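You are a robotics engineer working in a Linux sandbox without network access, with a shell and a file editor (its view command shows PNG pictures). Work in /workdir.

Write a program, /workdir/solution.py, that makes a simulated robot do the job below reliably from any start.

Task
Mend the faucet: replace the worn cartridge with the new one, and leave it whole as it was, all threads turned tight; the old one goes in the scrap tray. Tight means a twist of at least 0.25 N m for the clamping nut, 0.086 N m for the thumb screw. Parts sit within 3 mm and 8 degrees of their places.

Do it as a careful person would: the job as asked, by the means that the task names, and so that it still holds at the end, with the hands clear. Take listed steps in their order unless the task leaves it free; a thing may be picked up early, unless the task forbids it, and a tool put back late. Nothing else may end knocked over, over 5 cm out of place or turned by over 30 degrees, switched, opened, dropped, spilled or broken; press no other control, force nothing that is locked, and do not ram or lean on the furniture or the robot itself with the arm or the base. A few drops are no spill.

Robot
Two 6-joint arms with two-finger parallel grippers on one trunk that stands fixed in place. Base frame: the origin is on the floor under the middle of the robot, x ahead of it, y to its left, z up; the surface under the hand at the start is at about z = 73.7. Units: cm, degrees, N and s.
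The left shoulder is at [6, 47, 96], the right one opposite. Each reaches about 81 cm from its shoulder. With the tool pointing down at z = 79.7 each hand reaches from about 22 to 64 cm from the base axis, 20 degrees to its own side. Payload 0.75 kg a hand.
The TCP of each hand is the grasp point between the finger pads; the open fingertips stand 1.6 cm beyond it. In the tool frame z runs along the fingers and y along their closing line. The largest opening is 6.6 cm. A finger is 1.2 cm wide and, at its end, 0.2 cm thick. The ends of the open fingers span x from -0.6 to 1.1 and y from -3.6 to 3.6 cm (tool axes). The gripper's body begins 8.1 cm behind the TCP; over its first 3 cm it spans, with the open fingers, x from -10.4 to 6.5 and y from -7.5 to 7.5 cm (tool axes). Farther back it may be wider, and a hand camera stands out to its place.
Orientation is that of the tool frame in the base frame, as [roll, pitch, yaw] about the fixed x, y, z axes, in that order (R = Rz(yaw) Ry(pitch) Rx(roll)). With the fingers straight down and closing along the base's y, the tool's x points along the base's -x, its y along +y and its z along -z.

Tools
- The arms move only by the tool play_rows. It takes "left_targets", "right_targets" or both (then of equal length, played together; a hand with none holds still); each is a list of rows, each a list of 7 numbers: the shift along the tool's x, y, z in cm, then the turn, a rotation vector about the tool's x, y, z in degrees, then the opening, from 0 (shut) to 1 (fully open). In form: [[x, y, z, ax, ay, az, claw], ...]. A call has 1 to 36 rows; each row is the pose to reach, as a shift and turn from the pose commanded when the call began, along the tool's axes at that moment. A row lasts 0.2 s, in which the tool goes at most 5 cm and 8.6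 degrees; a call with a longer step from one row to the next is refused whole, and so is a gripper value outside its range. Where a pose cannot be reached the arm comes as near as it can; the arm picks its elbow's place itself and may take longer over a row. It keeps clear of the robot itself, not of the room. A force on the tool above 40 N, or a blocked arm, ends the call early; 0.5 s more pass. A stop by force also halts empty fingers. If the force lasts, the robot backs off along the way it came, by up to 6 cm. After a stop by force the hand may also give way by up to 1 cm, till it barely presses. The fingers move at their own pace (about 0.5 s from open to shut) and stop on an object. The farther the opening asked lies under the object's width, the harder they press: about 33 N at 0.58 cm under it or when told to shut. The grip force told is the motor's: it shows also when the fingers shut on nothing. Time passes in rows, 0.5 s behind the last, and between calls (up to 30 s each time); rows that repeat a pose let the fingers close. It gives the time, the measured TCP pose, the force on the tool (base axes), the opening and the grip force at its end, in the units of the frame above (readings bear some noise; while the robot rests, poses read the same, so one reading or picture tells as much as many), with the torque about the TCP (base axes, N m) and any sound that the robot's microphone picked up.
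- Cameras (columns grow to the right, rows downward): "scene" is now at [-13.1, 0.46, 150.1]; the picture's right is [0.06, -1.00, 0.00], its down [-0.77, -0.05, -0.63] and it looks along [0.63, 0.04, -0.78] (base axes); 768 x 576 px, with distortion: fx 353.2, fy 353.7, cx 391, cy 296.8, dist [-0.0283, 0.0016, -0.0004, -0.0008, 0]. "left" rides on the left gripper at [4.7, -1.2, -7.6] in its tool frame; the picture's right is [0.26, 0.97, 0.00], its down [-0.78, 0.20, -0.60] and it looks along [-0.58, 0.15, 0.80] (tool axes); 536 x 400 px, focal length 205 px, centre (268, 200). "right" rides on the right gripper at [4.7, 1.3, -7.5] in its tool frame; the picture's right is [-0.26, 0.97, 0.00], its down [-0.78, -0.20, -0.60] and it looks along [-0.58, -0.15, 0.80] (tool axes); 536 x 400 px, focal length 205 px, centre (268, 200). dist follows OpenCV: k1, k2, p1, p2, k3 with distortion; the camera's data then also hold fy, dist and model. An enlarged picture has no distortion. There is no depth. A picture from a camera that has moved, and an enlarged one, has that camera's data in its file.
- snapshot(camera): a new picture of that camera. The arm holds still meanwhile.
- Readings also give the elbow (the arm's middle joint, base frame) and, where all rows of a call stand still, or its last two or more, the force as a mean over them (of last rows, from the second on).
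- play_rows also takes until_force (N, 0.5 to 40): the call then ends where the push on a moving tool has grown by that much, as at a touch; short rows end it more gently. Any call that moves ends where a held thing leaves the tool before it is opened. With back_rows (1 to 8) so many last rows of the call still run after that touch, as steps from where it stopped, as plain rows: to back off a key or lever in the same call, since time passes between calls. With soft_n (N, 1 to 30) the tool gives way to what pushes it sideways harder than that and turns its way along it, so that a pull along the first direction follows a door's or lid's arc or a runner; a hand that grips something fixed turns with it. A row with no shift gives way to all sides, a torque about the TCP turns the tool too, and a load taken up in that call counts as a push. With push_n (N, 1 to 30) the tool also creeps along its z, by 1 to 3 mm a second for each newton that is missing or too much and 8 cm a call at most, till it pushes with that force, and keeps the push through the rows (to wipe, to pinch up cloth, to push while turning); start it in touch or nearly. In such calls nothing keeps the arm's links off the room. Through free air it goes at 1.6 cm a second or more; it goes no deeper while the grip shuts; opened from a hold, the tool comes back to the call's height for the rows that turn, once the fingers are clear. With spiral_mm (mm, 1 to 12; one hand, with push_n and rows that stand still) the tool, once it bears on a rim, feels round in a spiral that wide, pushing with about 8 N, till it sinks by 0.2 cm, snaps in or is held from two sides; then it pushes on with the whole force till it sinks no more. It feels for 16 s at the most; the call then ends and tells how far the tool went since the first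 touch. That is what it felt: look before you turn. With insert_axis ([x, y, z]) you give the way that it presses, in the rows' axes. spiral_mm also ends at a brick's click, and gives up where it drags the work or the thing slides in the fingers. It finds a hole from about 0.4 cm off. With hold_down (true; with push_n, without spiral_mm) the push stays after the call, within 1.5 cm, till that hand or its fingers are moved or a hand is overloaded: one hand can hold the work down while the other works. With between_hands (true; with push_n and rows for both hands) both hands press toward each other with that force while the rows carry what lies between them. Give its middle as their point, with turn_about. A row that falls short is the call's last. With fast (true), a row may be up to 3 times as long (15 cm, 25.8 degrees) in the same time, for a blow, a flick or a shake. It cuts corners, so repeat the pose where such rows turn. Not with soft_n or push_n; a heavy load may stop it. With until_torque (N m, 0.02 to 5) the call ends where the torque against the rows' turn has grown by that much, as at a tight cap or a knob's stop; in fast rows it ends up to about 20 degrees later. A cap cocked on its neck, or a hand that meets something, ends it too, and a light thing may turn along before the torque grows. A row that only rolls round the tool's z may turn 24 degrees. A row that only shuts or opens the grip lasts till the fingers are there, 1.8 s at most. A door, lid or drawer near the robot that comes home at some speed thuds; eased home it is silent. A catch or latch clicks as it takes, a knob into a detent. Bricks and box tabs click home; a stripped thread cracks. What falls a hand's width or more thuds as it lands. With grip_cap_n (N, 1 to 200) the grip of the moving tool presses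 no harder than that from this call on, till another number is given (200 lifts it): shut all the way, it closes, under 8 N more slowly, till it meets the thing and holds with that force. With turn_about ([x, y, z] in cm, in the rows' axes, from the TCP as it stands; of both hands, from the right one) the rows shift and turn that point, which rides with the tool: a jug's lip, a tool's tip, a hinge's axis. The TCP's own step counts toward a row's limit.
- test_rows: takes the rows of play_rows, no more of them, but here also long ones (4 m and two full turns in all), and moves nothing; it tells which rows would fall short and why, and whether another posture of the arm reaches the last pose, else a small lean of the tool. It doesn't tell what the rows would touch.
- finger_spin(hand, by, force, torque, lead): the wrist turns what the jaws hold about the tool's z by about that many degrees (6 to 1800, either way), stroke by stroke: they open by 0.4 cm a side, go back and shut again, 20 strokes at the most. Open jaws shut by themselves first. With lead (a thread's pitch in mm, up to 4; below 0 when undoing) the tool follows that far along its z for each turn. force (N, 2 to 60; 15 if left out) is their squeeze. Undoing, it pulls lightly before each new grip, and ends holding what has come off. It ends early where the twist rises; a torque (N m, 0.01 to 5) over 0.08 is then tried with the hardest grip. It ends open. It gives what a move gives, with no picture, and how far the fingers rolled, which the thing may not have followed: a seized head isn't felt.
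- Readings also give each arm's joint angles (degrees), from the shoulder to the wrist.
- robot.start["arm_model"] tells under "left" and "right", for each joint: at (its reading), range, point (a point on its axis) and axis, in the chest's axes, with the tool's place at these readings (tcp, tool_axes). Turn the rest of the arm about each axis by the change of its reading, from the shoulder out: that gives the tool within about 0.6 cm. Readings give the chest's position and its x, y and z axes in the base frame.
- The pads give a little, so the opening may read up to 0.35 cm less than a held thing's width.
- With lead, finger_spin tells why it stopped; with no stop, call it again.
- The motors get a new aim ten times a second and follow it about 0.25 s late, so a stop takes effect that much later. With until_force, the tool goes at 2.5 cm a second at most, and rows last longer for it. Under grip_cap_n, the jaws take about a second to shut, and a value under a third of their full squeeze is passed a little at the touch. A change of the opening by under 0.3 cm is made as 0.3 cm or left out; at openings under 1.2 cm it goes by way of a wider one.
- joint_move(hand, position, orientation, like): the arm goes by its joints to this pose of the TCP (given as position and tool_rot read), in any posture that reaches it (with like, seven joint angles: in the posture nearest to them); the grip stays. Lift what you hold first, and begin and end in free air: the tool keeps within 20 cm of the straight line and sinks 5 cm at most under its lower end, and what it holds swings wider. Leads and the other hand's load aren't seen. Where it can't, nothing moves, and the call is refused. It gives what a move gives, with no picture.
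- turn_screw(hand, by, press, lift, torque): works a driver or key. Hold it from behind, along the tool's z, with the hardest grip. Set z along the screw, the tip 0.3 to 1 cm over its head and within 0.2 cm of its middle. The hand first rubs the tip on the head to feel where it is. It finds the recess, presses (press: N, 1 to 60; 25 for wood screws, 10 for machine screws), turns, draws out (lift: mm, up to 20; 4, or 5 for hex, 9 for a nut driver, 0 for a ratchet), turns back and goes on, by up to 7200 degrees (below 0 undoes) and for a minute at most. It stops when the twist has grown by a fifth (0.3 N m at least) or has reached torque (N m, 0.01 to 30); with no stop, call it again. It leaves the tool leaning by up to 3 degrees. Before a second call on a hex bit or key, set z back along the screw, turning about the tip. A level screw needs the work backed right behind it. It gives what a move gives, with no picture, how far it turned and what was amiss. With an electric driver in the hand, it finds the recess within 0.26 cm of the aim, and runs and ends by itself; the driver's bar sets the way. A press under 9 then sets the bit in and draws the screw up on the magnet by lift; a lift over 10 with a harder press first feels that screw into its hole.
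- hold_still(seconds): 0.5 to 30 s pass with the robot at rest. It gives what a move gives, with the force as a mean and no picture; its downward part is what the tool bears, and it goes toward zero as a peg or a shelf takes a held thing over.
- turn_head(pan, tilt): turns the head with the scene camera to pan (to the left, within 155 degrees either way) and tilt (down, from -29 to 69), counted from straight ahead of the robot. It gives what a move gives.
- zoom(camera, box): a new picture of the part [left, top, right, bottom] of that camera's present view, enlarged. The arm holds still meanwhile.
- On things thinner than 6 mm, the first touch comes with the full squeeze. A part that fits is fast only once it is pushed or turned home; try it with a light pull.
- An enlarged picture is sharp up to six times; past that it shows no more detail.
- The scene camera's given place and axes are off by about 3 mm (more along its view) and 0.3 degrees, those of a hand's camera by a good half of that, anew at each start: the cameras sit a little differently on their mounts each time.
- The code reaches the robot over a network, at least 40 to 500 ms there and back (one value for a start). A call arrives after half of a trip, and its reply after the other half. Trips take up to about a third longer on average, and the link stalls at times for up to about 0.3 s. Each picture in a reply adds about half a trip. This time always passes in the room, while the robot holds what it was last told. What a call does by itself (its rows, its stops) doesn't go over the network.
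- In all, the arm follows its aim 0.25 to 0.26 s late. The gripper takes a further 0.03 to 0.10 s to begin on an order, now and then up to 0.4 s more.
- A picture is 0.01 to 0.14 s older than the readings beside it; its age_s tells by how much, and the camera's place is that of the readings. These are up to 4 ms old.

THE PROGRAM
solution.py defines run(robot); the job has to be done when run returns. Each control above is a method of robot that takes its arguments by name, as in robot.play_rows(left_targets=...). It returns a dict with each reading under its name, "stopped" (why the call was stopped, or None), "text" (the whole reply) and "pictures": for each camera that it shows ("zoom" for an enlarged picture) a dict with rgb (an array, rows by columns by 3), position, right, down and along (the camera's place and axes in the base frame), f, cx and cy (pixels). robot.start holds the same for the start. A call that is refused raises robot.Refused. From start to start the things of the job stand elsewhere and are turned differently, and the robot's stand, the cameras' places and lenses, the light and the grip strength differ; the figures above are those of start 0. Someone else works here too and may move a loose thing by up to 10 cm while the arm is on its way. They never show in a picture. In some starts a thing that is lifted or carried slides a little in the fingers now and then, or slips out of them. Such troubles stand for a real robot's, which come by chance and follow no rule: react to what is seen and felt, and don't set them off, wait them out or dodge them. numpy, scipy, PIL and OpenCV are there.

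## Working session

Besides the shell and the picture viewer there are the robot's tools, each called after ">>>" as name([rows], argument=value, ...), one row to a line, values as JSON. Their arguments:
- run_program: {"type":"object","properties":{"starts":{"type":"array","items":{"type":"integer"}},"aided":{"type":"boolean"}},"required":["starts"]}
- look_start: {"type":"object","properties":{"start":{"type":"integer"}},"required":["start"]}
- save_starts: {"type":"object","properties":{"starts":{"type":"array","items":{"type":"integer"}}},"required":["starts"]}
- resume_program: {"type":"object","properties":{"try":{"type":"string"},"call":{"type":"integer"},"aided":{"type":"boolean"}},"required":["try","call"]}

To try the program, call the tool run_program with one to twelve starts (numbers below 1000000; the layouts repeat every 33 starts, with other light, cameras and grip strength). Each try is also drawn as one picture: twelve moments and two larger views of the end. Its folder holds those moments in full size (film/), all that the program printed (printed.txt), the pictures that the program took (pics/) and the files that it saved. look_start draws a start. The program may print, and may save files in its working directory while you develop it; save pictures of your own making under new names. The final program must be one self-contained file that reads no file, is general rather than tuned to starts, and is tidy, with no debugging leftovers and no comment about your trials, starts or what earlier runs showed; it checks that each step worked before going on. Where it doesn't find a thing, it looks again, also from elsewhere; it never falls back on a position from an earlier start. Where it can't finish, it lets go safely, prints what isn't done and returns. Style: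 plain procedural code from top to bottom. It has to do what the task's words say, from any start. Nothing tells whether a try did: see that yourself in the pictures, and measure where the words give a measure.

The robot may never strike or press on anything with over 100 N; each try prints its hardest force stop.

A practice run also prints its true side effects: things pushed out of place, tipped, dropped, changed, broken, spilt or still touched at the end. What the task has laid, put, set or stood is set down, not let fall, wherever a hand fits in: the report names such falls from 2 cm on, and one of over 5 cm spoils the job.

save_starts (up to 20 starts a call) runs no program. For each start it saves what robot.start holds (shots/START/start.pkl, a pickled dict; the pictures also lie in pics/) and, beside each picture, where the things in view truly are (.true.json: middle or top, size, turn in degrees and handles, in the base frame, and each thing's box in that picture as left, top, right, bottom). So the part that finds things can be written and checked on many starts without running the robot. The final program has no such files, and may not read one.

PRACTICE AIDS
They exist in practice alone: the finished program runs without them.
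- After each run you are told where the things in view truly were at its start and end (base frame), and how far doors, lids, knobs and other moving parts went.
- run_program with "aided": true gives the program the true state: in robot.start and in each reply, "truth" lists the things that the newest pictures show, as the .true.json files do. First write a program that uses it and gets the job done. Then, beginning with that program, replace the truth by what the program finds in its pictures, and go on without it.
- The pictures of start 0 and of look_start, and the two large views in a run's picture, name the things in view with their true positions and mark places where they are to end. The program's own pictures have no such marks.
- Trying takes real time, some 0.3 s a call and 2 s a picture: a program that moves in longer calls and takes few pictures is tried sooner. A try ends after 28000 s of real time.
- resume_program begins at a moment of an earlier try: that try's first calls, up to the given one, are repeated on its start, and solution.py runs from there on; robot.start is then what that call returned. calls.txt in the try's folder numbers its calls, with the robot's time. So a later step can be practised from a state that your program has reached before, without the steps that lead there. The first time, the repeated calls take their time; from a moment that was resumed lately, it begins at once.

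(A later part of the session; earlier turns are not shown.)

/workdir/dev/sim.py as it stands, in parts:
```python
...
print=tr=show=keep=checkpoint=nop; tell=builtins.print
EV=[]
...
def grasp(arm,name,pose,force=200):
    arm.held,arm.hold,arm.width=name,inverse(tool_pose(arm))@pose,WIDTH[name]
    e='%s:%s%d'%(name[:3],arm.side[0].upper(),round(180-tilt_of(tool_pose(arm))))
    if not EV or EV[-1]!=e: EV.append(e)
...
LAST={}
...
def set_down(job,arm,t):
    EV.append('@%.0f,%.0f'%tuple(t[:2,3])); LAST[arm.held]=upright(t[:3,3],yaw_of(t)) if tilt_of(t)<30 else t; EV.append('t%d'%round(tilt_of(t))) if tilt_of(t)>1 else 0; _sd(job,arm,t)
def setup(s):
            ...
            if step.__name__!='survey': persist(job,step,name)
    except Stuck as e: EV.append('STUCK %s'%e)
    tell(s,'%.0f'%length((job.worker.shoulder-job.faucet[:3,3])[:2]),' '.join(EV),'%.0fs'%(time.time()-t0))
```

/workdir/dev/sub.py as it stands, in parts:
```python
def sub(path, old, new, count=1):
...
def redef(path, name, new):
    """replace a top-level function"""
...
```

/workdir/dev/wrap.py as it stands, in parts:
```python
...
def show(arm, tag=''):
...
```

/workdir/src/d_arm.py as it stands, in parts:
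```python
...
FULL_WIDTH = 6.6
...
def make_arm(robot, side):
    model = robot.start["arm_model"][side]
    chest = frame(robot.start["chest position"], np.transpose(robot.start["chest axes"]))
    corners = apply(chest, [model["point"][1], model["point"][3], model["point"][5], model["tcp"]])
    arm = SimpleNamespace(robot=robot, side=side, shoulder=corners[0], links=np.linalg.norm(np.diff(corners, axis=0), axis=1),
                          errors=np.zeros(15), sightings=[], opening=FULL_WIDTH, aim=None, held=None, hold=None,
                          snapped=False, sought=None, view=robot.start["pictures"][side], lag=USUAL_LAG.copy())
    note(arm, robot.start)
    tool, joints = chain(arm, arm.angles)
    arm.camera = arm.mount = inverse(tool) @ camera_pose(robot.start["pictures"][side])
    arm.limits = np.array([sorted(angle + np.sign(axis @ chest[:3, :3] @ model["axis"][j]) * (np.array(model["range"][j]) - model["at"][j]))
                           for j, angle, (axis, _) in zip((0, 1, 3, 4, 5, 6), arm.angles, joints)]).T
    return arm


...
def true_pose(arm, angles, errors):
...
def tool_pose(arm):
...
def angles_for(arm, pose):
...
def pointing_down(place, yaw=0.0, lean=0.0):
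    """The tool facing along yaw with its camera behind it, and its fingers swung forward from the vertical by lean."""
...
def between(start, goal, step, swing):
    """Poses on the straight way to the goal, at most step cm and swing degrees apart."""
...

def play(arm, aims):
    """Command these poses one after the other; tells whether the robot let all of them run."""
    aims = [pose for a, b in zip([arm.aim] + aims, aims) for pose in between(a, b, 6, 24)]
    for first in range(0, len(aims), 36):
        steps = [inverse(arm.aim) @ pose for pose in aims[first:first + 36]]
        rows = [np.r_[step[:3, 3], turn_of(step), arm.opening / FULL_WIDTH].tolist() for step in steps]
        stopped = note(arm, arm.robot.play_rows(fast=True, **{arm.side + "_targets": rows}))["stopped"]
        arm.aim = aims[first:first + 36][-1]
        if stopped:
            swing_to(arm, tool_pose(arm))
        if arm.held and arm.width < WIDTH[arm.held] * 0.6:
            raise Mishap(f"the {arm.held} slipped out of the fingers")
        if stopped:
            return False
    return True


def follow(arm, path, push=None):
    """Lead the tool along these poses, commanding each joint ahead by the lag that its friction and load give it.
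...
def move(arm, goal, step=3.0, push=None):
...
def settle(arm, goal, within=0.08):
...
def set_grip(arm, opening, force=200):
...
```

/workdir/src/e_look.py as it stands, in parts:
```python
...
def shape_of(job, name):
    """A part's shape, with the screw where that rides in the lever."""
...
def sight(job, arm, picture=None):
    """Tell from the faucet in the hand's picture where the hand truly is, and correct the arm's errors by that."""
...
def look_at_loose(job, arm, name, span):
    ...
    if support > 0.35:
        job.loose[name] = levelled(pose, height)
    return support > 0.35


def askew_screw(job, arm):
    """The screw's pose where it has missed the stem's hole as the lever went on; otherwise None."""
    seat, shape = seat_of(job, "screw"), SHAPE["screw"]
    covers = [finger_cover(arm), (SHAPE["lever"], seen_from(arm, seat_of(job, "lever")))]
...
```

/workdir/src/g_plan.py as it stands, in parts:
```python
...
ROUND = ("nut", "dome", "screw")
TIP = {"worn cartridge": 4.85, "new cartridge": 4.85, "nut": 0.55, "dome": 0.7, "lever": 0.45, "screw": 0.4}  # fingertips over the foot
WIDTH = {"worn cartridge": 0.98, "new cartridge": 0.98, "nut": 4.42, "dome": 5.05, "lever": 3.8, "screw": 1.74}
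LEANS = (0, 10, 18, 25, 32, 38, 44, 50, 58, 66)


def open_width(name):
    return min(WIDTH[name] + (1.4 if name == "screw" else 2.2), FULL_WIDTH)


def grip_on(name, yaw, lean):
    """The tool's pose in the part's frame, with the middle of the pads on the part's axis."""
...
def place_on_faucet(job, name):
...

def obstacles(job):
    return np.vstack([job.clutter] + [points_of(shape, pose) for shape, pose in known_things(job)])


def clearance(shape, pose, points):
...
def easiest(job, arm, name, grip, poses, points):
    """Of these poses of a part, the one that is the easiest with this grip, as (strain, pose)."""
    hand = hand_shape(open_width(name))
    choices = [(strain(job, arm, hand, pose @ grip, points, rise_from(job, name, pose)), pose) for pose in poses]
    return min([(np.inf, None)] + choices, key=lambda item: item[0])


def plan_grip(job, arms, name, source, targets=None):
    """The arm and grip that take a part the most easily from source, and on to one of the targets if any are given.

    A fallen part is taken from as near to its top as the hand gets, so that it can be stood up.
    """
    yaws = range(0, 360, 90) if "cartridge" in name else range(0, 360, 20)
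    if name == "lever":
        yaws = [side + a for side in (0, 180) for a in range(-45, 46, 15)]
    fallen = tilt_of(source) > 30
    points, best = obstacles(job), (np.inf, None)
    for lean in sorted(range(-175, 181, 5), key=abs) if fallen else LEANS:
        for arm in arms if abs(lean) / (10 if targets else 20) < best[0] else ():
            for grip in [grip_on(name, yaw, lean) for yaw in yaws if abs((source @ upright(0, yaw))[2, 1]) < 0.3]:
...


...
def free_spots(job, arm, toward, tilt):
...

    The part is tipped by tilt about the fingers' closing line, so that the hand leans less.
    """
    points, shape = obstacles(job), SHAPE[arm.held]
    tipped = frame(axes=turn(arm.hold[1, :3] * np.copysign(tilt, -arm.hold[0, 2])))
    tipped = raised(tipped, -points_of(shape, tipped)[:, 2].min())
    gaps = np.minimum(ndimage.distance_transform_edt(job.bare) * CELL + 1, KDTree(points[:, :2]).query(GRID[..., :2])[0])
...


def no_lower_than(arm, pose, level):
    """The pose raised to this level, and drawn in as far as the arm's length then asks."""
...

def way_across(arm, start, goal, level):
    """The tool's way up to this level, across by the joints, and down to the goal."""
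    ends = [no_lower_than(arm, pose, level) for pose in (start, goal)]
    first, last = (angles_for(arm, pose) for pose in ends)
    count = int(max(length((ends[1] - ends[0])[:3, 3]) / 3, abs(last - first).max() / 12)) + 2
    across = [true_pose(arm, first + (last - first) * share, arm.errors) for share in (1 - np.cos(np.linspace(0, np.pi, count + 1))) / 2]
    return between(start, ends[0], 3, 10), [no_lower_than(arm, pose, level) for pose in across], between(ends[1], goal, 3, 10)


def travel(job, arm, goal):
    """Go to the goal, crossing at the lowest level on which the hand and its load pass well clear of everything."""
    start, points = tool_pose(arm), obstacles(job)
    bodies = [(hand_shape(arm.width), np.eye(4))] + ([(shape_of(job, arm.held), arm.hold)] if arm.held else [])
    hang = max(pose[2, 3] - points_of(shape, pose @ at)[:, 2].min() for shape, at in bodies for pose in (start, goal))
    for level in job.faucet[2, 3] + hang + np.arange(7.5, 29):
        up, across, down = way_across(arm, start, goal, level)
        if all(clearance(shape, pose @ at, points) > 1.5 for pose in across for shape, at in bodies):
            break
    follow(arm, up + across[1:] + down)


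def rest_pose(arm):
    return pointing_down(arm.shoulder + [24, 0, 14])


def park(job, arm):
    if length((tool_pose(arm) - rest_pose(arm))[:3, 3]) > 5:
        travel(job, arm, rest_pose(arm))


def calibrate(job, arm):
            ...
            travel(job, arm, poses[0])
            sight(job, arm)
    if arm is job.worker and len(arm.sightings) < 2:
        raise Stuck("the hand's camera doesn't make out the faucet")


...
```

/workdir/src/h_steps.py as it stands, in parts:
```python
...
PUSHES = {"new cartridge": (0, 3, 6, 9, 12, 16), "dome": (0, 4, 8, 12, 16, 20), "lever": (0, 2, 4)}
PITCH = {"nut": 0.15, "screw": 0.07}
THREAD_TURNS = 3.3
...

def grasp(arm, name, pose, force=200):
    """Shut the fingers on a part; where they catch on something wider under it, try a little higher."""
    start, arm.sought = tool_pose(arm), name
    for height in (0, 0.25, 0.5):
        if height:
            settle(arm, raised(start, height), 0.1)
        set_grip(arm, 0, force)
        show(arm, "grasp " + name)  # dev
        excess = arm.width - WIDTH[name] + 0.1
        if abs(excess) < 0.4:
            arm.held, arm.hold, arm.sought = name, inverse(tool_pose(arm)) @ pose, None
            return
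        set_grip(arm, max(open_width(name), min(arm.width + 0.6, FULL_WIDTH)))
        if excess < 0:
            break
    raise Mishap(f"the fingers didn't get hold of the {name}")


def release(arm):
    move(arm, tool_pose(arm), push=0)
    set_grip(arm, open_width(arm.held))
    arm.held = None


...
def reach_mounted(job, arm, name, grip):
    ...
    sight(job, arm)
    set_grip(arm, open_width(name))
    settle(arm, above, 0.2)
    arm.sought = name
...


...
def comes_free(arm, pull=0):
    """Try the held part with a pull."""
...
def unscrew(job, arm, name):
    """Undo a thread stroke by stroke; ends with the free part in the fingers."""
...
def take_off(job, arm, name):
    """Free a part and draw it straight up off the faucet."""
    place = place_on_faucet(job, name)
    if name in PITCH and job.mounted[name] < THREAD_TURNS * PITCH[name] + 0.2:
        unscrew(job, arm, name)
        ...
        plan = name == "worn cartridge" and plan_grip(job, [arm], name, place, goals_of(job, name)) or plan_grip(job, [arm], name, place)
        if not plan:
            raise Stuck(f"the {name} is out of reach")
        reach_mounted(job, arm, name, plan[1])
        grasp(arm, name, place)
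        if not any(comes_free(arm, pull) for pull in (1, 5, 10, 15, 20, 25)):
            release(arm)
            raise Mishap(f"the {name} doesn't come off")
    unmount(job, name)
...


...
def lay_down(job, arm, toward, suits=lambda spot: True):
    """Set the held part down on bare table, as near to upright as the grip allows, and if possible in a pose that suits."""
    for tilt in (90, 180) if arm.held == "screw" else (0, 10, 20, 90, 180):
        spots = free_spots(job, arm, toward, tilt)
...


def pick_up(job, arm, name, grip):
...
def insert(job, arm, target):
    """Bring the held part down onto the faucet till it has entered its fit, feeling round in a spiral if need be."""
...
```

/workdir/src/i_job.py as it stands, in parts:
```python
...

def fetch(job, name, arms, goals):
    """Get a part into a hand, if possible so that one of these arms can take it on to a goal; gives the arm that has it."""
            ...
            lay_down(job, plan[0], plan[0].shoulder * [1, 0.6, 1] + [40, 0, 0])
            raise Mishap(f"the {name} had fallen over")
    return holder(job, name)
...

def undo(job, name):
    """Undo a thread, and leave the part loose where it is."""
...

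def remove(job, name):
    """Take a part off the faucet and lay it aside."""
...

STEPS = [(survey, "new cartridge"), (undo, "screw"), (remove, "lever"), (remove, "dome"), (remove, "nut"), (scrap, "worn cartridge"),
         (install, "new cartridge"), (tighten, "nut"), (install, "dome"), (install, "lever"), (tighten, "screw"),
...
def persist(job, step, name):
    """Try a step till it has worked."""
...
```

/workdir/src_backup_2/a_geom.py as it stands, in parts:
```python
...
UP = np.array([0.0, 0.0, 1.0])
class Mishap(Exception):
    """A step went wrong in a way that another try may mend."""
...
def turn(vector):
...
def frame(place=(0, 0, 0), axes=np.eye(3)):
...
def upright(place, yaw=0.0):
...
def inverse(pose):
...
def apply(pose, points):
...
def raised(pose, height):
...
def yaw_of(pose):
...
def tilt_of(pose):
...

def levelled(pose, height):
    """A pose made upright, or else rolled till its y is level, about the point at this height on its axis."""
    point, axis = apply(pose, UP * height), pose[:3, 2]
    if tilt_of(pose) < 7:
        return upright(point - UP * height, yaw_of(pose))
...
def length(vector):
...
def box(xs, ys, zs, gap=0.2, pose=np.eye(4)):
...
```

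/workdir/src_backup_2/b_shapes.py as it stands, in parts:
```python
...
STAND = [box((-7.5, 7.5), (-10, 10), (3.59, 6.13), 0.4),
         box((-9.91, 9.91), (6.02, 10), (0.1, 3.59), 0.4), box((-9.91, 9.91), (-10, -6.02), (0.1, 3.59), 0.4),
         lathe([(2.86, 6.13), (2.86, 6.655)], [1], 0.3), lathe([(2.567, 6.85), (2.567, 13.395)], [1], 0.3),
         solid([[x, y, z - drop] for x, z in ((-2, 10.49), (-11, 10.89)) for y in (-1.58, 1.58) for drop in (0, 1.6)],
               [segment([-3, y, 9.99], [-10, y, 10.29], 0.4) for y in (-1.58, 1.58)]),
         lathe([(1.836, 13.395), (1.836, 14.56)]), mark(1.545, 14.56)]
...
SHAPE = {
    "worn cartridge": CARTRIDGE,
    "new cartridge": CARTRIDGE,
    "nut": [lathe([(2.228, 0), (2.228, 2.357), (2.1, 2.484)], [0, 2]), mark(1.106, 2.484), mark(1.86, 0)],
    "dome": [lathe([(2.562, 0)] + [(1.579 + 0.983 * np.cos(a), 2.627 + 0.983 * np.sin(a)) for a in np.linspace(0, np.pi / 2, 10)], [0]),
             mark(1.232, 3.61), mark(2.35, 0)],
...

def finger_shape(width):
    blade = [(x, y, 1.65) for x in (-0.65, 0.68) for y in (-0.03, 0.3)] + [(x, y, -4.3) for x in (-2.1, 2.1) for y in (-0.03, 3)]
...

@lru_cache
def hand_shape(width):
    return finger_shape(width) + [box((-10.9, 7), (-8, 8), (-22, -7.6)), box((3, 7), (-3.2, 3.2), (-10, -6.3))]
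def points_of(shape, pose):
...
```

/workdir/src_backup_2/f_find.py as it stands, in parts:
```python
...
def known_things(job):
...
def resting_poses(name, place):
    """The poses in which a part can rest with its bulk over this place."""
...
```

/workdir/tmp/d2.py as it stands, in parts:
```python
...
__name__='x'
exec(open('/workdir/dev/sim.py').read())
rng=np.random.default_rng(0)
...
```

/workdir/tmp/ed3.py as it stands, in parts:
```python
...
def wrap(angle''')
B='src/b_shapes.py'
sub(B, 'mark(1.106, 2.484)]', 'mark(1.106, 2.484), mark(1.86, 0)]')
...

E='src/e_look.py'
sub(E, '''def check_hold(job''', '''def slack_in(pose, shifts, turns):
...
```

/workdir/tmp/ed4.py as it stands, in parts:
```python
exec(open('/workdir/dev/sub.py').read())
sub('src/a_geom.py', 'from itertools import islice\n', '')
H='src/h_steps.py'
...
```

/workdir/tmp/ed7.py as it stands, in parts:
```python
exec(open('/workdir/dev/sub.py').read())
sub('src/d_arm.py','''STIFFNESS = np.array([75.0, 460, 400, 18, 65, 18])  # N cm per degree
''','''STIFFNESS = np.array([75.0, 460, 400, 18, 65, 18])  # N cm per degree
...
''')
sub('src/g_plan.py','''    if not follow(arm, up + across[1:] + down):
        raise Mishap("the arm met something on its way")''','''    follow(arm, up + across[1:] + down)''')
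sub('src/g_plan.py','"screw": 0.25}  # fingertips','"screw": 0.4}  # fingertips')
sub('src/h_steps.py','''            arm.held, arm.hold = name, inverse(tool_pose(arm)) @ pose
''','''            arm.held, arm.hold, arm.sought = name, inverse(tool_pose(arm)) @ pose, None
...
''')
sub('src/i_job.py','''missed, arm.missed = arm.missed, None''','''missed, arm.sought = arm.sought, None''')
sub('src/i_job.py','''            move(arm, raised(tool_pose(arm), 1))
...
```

```bash
cd /workdir && cat > tmp/ed8.py <<'E'
exec(open('/workdir/dev/sub.py').read())
import re
s=open('src/e_look.py').read(); open('src/e_look.py','w').write(s[:s.index('\n\ndef askew_screw')])
redef('src/a_geom.py','levelled','''def levelled(pose, height):
    """A pose that is nearly upright made quite so, about the point at this height on its axis."""
    return upright(apply(pose, UP * height) - UP * height, yaw_of(pose)) if tilt_of(pose) < 7 else pose
''')
sub('src/d_arm.py','held=None, hold=None,','held=None, hold=None, span=0,')
sub('src/d_arm.py','        if arm.held and arm.width < WIDTH[arm.held] * 0.6:','        if has_lost(arm):')
sub('src/d_arm.py','''def play(arm, aims):''','''def has_lost(arm):
    return arm.held and arm.width < 0.6 * arm.span


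def play(arm, aims):''')
sub('src/i_job.py','if arm.held and arm.width < WIDTH[arm.held] * 0.6:','if has_lost(arm):')
sub('src/g_plan.py','''LEANS = (0, 10, 18, 25, 32, 38, 44, 50, 58, 66)
''','''LEANS = (0, 10, 18, 25, 32, 38, 44, 50, 58, 66)
WAISTS = {"worn cartridge": (2.5, 5.8), "new cartridge": (2.5, 5.8), "nut": (1.4,), "dome": (1.6,), "lever": (0.4, 1.2), "screw": (0.7,)}
''')
redef('src/g_plan.py','open_width','''def open_width(width):
    return min(width + (1.5 if width < 3.5 else 2.2), FULL_WIDTH)
''')
redef('src/g_plan.py','grip_on','''def grip_on(name, yaw, lean, height=None):
    """The tool's pose in the part's frame, with the middle of the pads on the part's axis."""
    height = height or TIP[name] + 0.6 * np.cos(np.radians(lean)) + abs(np.sin(np.radians(lean)))
    return pointing_down(UP * height, yaw, lean) @ frame([0, 0, -1])


def width_in(name, grip):
    """How wide a part is between the pads: by its ends, by the cartridge's body, or as it is usually taken."""
    if abs(grip[2, 1]) > 0.7:
        return SHAPE[name][0]["corners"][:, 2].max()
    return 3.2 if "cartridge" in name and apply(grip, [0, 0, 1])[2] < 3.5 else WIDTH[name]


def usual_grips(name):
    """Grips on a standing part, each with its drawback."""
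    yaws = range(0, 360, 90 if "cartridge" in name else 20)
    if name == "lever":
        yaws = [side + a for side in (0, 180) for a in range(-45, 46, 15)]
    return [(0, grip_on(name, yaw, lean)) for lean in LEANS for yaw in yaws] + [(3, grip_on(name, yaw, -lean)) for lean in LEANS[1:6] for yaw in yaws]


def rescue_grips(name, source):
    """Grips from above on a fallen part, each with its drawback: the nearer to its top the hand is, the sooner it can be stood up."""
    grips = [grip_on(name, yaw, lean, height) for height in WAISTS[name] for lean in range(-175, 181, 5) for yaw in range(0, 360, 15)]
    if name in ("nut", "dome", "lever"):
        middle = SHAPE[name][0]["corners"][:, 2].max() / 2
        grips += [upright(UP * middle, yaw) @ frame([0, -1, 0], turn([-90, 0, 0]) @ turn([0, 0, roll])) for yaw in range(0, 360, 15) for roll in (0, 180)]
    points, result = points_of(SHAPE[name], source), []
    for grip in [grip for grip in grips if tilt_of(source @ grip) > 115 and abs((source @ grip)[2, 1]) < 0.7]:
        tool, width = source @ grip, width_in(name, grip)
        if points_of(finger_shape(open_width(width)), tool)[:, 2].min() > points[:, 2].min() - 0.05 and clearance(finger_shape(width + 0.7), tool, points) > 0:
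            result.append(((180 - tilt_of(grip)) / 5 + 12 * abs(tool[2, 1]) + 10 * abs(grip[2, 1]) + (width < 1), grip))
    return sorted(result, key=lambda item: item[0])
''')
sub('src/b_shapes.py','def finger_shape(width):','@lru_cache\ndef finger_shape(width):')
sub('src/g_plan.py','    hand = hand_shape(open_width(name))\n','    hand = hand_shape(open_width(width_in(name, grip)))\n')
redef('src/g_plan.py','plan_grip','''def plan_grip(job, arms, name, source, targets=None):
    """The arm and grip that take a part the most easily from source, and on to one of the targets if any are given."""
    points, best = obstacles(job, name), (np.inf, None)
    for drawback, grip in rescue_grips(name, source) if tilt_of(source) > 30 else usual_grips(name):
        least = drawback + (180 - tilt_of(source @ grip) + (180 - tilt_of(grip) if targets else 0)) / 20
        for arm in arms if least < best[0] else ():
            total = drawback + easiest(job, arm, name, grip, [source], points)[0]
            if targets and total < best[0]:
                total += easiest(job, arm, name, grip, targets, points)[0]
            best = min(best, (total, (arm, grip)), key=lambda item: item[0])
    return best[1]
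''')
redef('src/g_plan.py','obstacles','''def obstacles(job, but=None):
    return np.vstack([job.clutter] + [points_of(shape, pose) for shape, pose in known_things(job) if pose is not job.loose.get(but)])
''')
sub('src/g_plan.py','''    The part is tipped by tilt about the fingers' closing line, so that the hand leans less.
''','''    The part is tipped by tilt in the way that makes the hand lean less.
''')
sub('src/g_plan.py','''    tipped = frame(axes=turn(arm.hold[1, :3] * np.copysign(tilt, -arm.hold[0, 2])))
''','''    hinge = np.cross(UP, arm.hold[2, :3]) + 0.01 * arm.hold[1, :3]
    tipped = frame(axes=turn(tilt * hinge / length(hinge)))
''')
redef('src/g_plan.py','way_across','''def way_across(arm, start, goal, level):
    """The tool's way by the joints from over the start to over the goal, no lower than this level."""
    ends = [no_lower_than(arm, pose, level) for pose in (start, goal)]
    first, last = (angles_for(arm, pose) for pose in ends)
    count = int(max(length((ends[1] - ends[0])[:3, 3]) / 3, abs(last - first).max() / 12) * (2 if arm.held else 1)) + 2
    shares = (1 - np.cos(np.linspace(0, np.pi, count + 1))) / 2
    return [no_lower_than(arm, true_pose(arm, first + (last - first) * share, arm.errors), level) for share in shares]
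''')
redef('src/g_plan.py','travel','''def travel(job, arm, goal):
    """Go to the goal, crossing on the lowest level that is well clear of everything; a load is carried as low as it can be."""
    start, points = tool_pose(arm), obstacles(job)
    bodies = [(hand_shape(arm.width), np.eye(4))] + ([(shape_of(job, arm.held), arm.hold)] if arm.held else [])
    floor = job.faucet[2, 3] + 7.5 + max(pose[2, 3] - points_of(shape, pose @ at)[:, 2].min() for shape, at in bodies for pose in (start, goal))

    def is_clear(pose, gap):
        return all(clearance(shape, pose @ at, points) > gap for shape, at in bodies)

    for level in floor + np.arange(22):
        across = way_across(arm, start, goal, level)
        if all(is_clear(pose, 1.5) for pose in across):
            break
    heights = np.array([pose[2, 3] for pose in [start, *across, goal]])
    for k, pose in enumerate(across if arm.held else (), 1):
        while heights[k] > floor + 0.5 and is_clear(raised(pose, heights[k] - 1 - pose[2, 3]), 2):
            heights[k] -= 1
    heights = ndimage.maximum_filter(np.minimum(np.maximum.accumulate(heights), np.maximum.accumulate(heights[::-1])[::-1]), 3)
    corners = [start, *(raised(pose, height - pose[2, 3]) for pose, height in zip(across, heights[1:])), goal]
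    follow(arm, [pose for a, b in zip(corners, corners[1:]) for pose in between(a, b, 2.5 if arm.held else 3, 20)])
''')
# steps
redef('src/h_steps.py','grasp','''def grasp(arm, name, pose, force=200):
    """Shut the fingers on a part; where they catch on something wider under it, try a little higher."""
    start, arm.sought = tool_pose(arm), name
    width = width_in(name, inverse(pose) @ start)
    for height in (0, 0.25, 0.5):
        if height:
            settle(arm, raised(start, height), 0.1)
        set_grip(arm, 0, force)
        show(arm, "grasp " + name)  # dev
        excess = arm.width - width + 0.1
        if abs(excess) < (0.4 if tilt_of(pose) < 30 else 0.65):
            arm.held, arm.hold, arm.span, arm.sought = name, inverse(tool_pose(arm)) @ pose, width, None
            return
        set_grip(arm, max(open_width(width), min(arm.width + 0.6, FULL_WIDTH)))
        if excess < 0:
            break
    raise Mishap(f"the fingers didn't get hold of the {name}")
''')
sub('src/h_steps.py','set_grip(arm, open_width(arm.held))','set_grip(arm, open_width(arm.span))')
sub('src/h_steps.py','''    sight(job, arm)
    set_grip(arm, open_width(name))
''','''    sight(job, arm)
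    set_grip(arm, open_width(WIDTH[name] + (1.2 if name == "screw" else 0)))
''')
sub('src/h_steps.py','            set_grip(arm, open_width(name))\n','            set_grip(arm, open_width(width_in(name, grip)))\n')
sub('src/h_steps.py','''    """Free a part and draw it straight up off the faucet."""
    place = place_on_faucet(job, name)
''','''    """Free a part and draw it straight up off the faucet; the screw is undone and left to ride in the lever."""
    if name == "lever" and job.mounted.get("screw", np.inf) < 1:
        unscrew(job, arm, "screw")
        move(arm, raised(tool_pose(arm), -0.5), 0.3, push=0)
        release(arm)
        move(arm, raised(tool_pose(arm), 2), 1.0)
    place = place_on_faucet(job, name)
''')
sub('src/h_steps.py','''        if not any(comes_free(arm, pull) for pull in (1, 5, 10, 15, 20, 25)):
            release(arm)
''','''        if not any(comes_free(arm, pull) for pull in range(1, 7 if name in ("nut", "lever", "screw") else 27, 5)):
            job.mounted[name] = 0.0
''')
sub('src/h_steps.py','''    for tilt in (90, 180) if arm.held == "screw" else (0, 10, 20, 90, 180):''','''    for tilt in (*range(0, STANDS_UP[arm.held], 9), 90, 180):''')
sub('src/h_steps.py','''PITCH = {''','''STANDS_UP = {"worn cartridge": 20, "new cartridge": 20, "nut": 40, "dome": 30, "lever": 40, "screw": 0}  # let go at less tilt, it stands
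PITCH = {''')
s=open('src/i_job.py').read(); a=s.index('def undo('); b=s.index('def remove('); open('src/i_job.py','w').write(s[:a]+s[b:])
sub('src/i_job.py','(undo, "screw"), ','')
sub('src/i_job.py','''        if not plan:
            job.last_seen = job.loose.pop(name)[:3, 3]
''','''        if not plan:
            clear_round(job, name)
            job.last_seen = job.loose.pop(name)[:3, 3]
''')
sub('src/i_job.py','''            raise Mishap(f"the {name} had fallen over")''','''            job.loose.pop(name, None)
            raise Mishap(f"the {name} had fallen over")''')
sub('src/i_job.py','''def fetch(job''','''def clear_round(job, name):
    """Move the other loose parts that lie close to this one away from it."""
    for other, pose in list(job.loose.items()):
        plan = other != name and length((pose - job.loose[name])[:2, 3]) < 10 and plan_grip(job, job.arms.values(), other, pose)
        if plan:
            pick_up(job, plan[0], other, plan[1])
            lay_down(job, plan[0], pose[:3, 3])


def fetch(job''')
E
python3 tmp/ed8.py && python3 - <<'E'
s=open('/workdir/dev/sim.py').read()
s=s.replace("arm.held,arm.hold,arm.width=name,inverse(tool_pose(arm))@pose,WIDTH[name]","arm.held,arm.hold=name,inverse(tool_pose(arm))@pose; arm.span=arm.width=width_in(name,inverse(arm.hold))")
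s=s.replace("round(180-tilt_of(tool_pose(arm))))","round(180-tilt_of(tool_pose(arm))))+('w%.1f/%d'%(arm.span,180-tilt_of(arm.hold)) if tilt_of(pose)>30 else '')")
s=s.replace("if tilt_of(t)<30 else t","if tilt_of(t)<45 else t")
s=s.replace("LAST[arm.held]=upright(t[:3,3],yaw_of(t))","LAST[arm.held]=upright([*t[:2,3],t[2,3] if tilt_of(t)<1 else job.faucet[2,3]],yaw_of(t))")
open('/workdir/dev/sim.py','w').write(s)
E
cat > dev/d3.py <<'E'
import sys; seed=int(sys.argv[1]); N=int(sys.argv[2]); names=sys.argv[3:]; sys.argv=sys.argv[:1]
__name__='x'
exec(open('/workdir/dev/sim.py').read())
rng=np.random.default_rng(seed); order=['new cartridge','nut','dome','lever','screw']
for k in range(N):
    job=None
    while not job: s=int(rng.integers(0,60)); job=setup(s)
    name=order[int(names[k%len(names)])]
    job.mounted=dict.fromkeys(order[:order.index(name)],0.); job.loose={}; job.screw_in_lever=False
    for arm in job.arms.values(): arm.sightings=[0,0,0]
    while True:
        p=apply(job.faucet,[rng.normal(-2,8),rng.normal(-8 if k%len(names)==0 else 12,12),0])
        R=resting_poses(name,p); tips=sorted({round(tilt_of(r)) for r in R}); t=rng.choice(tips+[90]); R=[r for r in R if round(tilt_of(r))==t]; pose=R[rng.integers(len(R))]
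        P=points_of(SHAPE[name],pose)
        if p[0]>19 and clearance(STAND+[box((-7,7),(-9,9),(-1,4))],job.faucet,P)>0 and clearance([box((-6.5,6.5),(-5,5),(-1,4))],job.tray,P)>0 and apply(inverse(job.faucet),p)[0]<12: break
    job.loose[name]=LAST[name]=pose
    EV.clear(); t0=time.time(); tell=nop
    try: persist(job,install,name)
    except Stuck as e: EV.insert(0,'STUCK %s'%e)
    builtins.print(s,name,p[:2].round(),apply(inverse(job.faucet),p)[:2].round(),pose[:3,2].round(1),' '.join(EV[:12]),'%.0fs'%(time.time()-t0),flush=True)
E
nproc; export OMP_NUM_THREADS=1 OPENBLAS_NUM_THREADS=1; (for i in 1 2 3; do timeout 550 python3 dev/d3.py $i 25 0 1 2 3 4 > tmp/d3_$i.txt 2>&1 & done; timeout 550 python3 dev/sim.py 0 4 48 58 25 > tmp/sim.txt 2>&1; wait); cat tmp/sim.txt; cat tmp/d3_?.txt | wc -l; cat tmp/d3_?.txt | sort -k2,2 | cut -c1-200
```

```text
2
0 47 (180) scr:L0 lev:L0 @42,34 dom:L0 @54,32 (180) nut:L0 @46,44 wor:L18 @34,-10 new:L0 nut:L0 dom:L0 lev:L0 8s
4 61 (100) scr:R25 lev:R25 @52,-54 dom:R18 @33,-40 (80) nut:R18 @40,-46 wor:R18 @28,-23 new:R18 nut:R18 dom:R18 lev:R18 10s
48 64 (90) scr:L38 lev:L25 @63,26 dom:L25 @63,40 (80) nut:L32 @72,32 wor:L32 @36,-15 new:R10 @34,-1 new:L25 nut:L32 dom:L25 lev:L25 9s
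58 66 (90) scr:R44 lev:R44 @40,-14 dom:R32 @45,-24 (80) nut:R38 @32,-7 wor:R32 @30,-23 new:R32 nut:R32 dom:R32 lev:R44 8s
25 45 (180) scr:L0 lev:L0 @44,36 dom:L0 @56,36 (180) nut:L0 @48,47 wor:L32 @37,-15 new:L10 nut:L0 dom:L0 lev:L0 8s
12
19 dome [34. 40.] [-2. 31.] [-0.3  1.   0. ] dom:L45w5.0/45 @46,30 dom:L0 3s
39 dome [41. 24.] [-8. 17.] [0.3 1.  0. ] dom:L45w5.0/45 @46,28 dom:L10 2s
57 dome [22. 18.] [-17.  10.] [0. 1. 0.] dom:L5w5.0/84 @45,30 t90 dom:L20w5.0/70 @45,30 t27 dom:L0 27s
37 lever [22. 52.] [-9. 22.] [1. 0. 0.] lev:L31w3.8/60 @46,54 t18 lev:L0 9s
43 lever [50. 41.] [-0. 37.] [0. 0. 1.] lev:L10 1s
8 lever [40. 33.] [-3. 18.] [-0.1 -0.3  0.9] lev:L15 1s
28 new cartridge [35. 15.] [ -3. -14.] [0. 0. 1.] new:L0 0s
48 new cartridge [35. 15.] [-22.  -3.] [0. 0. 1.] new:L0 @34,-1 new:L25 1s
50 new cartridge [38.  1.] [ -6. -13.] [0. 0. 1.] new:L0 0s
27 nut [34. 37.] [ 8. 24.] [-0.3 -1.   0. ] nut:L15w4.4/74 @46,40 t27 nut:L0 15s
34 nut [38. 29.] [-5. 18.] [ 0.  0. -1.] nut:L40w4.4/140 @46,30 t90 nut:L20w4.4/70 @46,30 t27 nut:L0 16s
5 nut [46. 31.] [ 4. 15.] [0. 0. 1.] nut:L0 1s
```

```bash
cd /workdir && wc -l src/*.py && cat src/i_job.py
```

```text
  117 src/a_geom.py
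   58 src/b_shapes.py
  162 src/c_fit.py
  167 src/d_arm.py
  103 src/e_look.py
  242 src/f_find.py
  240 src/g_plan.py
  322 src/h_steps.py
  185 src/i_job.py
 1596 total


# ---------------------------------------------------------------- the steps of the job; each tells whether it is done

def survey(job, name):
    """Find the faucet, the leaflet, the bare table, the scrap tray and the spare part."""
    job.faucet, job.loose = None, {}
    for view in look_around(job, np.array([38, 9, ROUGH_LEVEL])):
        job.faucet = find_faucet(job, view)
        if job.faucet is not None:
            job.worker, job.helper = sorted(job.arms.values(), key=lambda arm: length((arm.shoulder - job.faucet[:3, 3])[:2]))
            job.leaflet = find_leaflet(job, view)
            job.bare, job.clutter = map_table(job, view)
            locate_tray(job)
            locate(job, name)
            job.clutter = map_table(job, view)[1]
            return True
    raise Stuck("the faucet isn't to be found")


def holder(job, name):
    return next((arm for arm in job.arms.values() if arm.held == name), None)


def clear_round(job, name):
    """Move the other loose parts that lie close to this one away from it."""
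    for other, pose in list(job.loose.items()):
        plan = other != name and length((pose - job.loose[name])[:2, 3]) < 10 and plan_grip(job, job.arms.values(), other, pose)
        if plan:
            pick_up(job, plan[0], other, plan[1])
            lay_down(job, plan[0], pose[:3, 3])


def fetch(job, name, arms, goals):
    """Get a part into a hand, if possible so that one of these arms can take it on to a goal; gives the arm that has it."""
    if holder(job, name) is None and name not in job.mounted and name not in job.loose:
        locate(job, name)
    if name in job.mounted:
        take_off(job, job.worker, name)
    elif name in job.loose:
        fallen = tilt_of(job.loose[name]) > 30 and name != "screw"
        plan = not fallen and plan_grip(job, arms, name, job.loose[name], goals) or plan_grip(job, job.arms.values(), name, job.loose[name])
        if not plan:
            clear_round(job, name)
            job.last_seen = job.loose.pop(name)[:3, 3]
            raise Mishap(f"the {name} lies out of reach")
        pick_up(job, plan[0], name, plan[1])
        if fallen:
            lay_down(job, plan[0], plan[0].shoulder * [1, 0.6, 1] + [40, 0, 0])
            job.loose.pop(name, None)
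            raise Mishap(f"the {name} had fallen over")
    return holder(job, name)


def deliver(job, name, arms, put):
    """Take a part to its goal, or else to a place from which one of these arms can take it there; tells whether it has arrived."""
    goals = goals_of(job, name)
    arm = fetch(job, name, arms, goals)
    goal = easiest(job, arm, name, inverse(arm.hold), goals, obstacles(job))[1]
    if goal is None or not any(arm is other for other in arms):
        lay_down(job, arm, [28, 0, 0], lambda spot: plan_grip(job, arms, name, spot, goals))
        return False
    put(job, arm, goal)
    return True


def remove(job, name):
    """Take a part off the faucet and lay it aside."""
    if holder(job, name) is None and name not in job.mounted and name not in job.loose:
        locate(job, name)
    if name not in job.loose or job.loose[name][2, 3] > job.faucet[2, 3] + 5:
        lay_down(job, fetch(job, name, [job.worker], None), (job.faucet[:3, 3] + job.worker.shoulder + [40, 0, 0]) / 2)
    return True


def scrap(job, name):
    """Take a part to the scrap tray, unless it is seen to be in it."""
    if holder(job, name) is None and name not in job.mounted:
        if name in job.loose:
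            job.last_seen = job.loose.pop(name)[:3, 3]
        locate_tray(job)
        locate(job, name)
        if name in job.loose and within_tray(job, apply(job.loose[name], UP * 2.5), 1):
            return True
    return deliver(job, name, list(job.arms.values()), set_down)


def check_seat(job, name, allowed):
    """Have the head look whether a part sits in its place, at most this high over it."""
    park(job, job.worker)
    error = seat_error(job, name)
    if error is None:
        unmount(job, name)
        job.last_seen = job.faucet[:3, 3]
        raise Mishap(f"the {name} isn't on the faucet")
    if error[0] < allowed and (name != "lever" or abs(error[1]) < 6):
        return True
    mount(job, name, error[0])
    return False


def install(job, name):
    if name not in job.mounted and not deliver(job, name, [job.worker], put_on):
        return False
    if not check_seat(job, name, SEATED[name]):
        take_off(job, job.worker, name)
        raise Mishap(f"the {name} didn't sit right")
    return True


def tighten(job, name):
    if name not in job.mounted and not install(job, name):
        return False
    screw_in(job, job.worker, name)
    return name == "screw" or check_seat(job, name, 0.33)


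STEPS = [(survey, "new cartridge"), (remove, "lever"), (remove, "dome"), (remove, "nut"), (scrap, "worn cartridge"),
         (install, "new cartridge"), (tighten, "nut"), (install, "dome"), (install, "lever"), (tighten, "screw"),
         (scrap, "worn cartridge")]


def take_stock(job):
    """After a mishap: note what has left the fingers, let go of what is still on the faucet, and look for what wasn't there."""
    for arm in job.arms.values():
        missed, arm.sought = arm.sought, None
        if has_lost(arm):
            arm.held, job.last_seen = None, tool_pose(arm)[:3, 3]
            set_grip(arm, FULL_WIDTH)
        elif arm.held in job.mounted:
            release(arm)
        elif missed in job.mounted:
            check_seat(job, missed, SEATED.get(missed, 0.5))


def persist(job, step, name):
    """Try a step till it has worked."""
    for _ in range(12):
        try:
            checkpoint(job, step.__name__ + " " + name)  # dev
            take_stock(job)
            if step(job, name):
                return
        except (Mishap, job.robot.Refused) as mishap:
            print(f"Trying again: {mishap}")
            tell("[%d] MISHAP %s" % (len(LOG) + BASE, mishap))  # dev
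    raise Stuck("too many tries failed")


def withdraw(job):
    """Set down whatever a hand still holds, and take both arms out of the way."""
    for arm in 2 * list(job.arms.values()):
        try:
            take_stock(job)
            if arm.held:
                lay_down(job, arm, tool_pose(arm)[:3, 3])
            park(job, arm)
        except (Mishap, Stuck, job.robot.Refused) as trouble:
            print(f"The {arm.side} arm isn't out of the way yet: {trouble}")


def new_job(robot):
    return SimpleNamespace(robot=robot, arms={side: make_arm(robot, side) for side in ("left", "right")}, worker=None, helper=None,
                           faucet=None, tray=None, leaflet=None, bare=None, clutter=np.zeros((0, 3)), loose={}, done=0,
                           mounted=dict.fromkeys(["worn cartridge", "nut", "dome", "lever", "screw"], 0.0),
                           screw_in_lever=True, last_seen=np.array([24, 3, ROUGH_LEVEL]))


def run(robot):
    job = new_job(robot)
    if BASE: job = restore(robot)  # dev
    JOB[:] = [job]  # dev
    try:
        for arm in job.arms.values():
            if BASE: break  # dev
            swing_to(arm, rest_pose(arm))
        for step, name in STEPS[job.done:]:
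            persist(job, step, name)
            job.done += 1
        print("The faucet is mended, and the worn cartridge is in the scrap tray.")
    except (Stuck, robot.Refused) as trouble:
        print(f"Giving up: {trouble}")
        tell("STUCK", trouble)  # dev
        print("Not done:", ", ".join(f"{step.__name__} the {name}" for step, name in STEPS[max(job.done, 1):]))
    withdraw(job)
```

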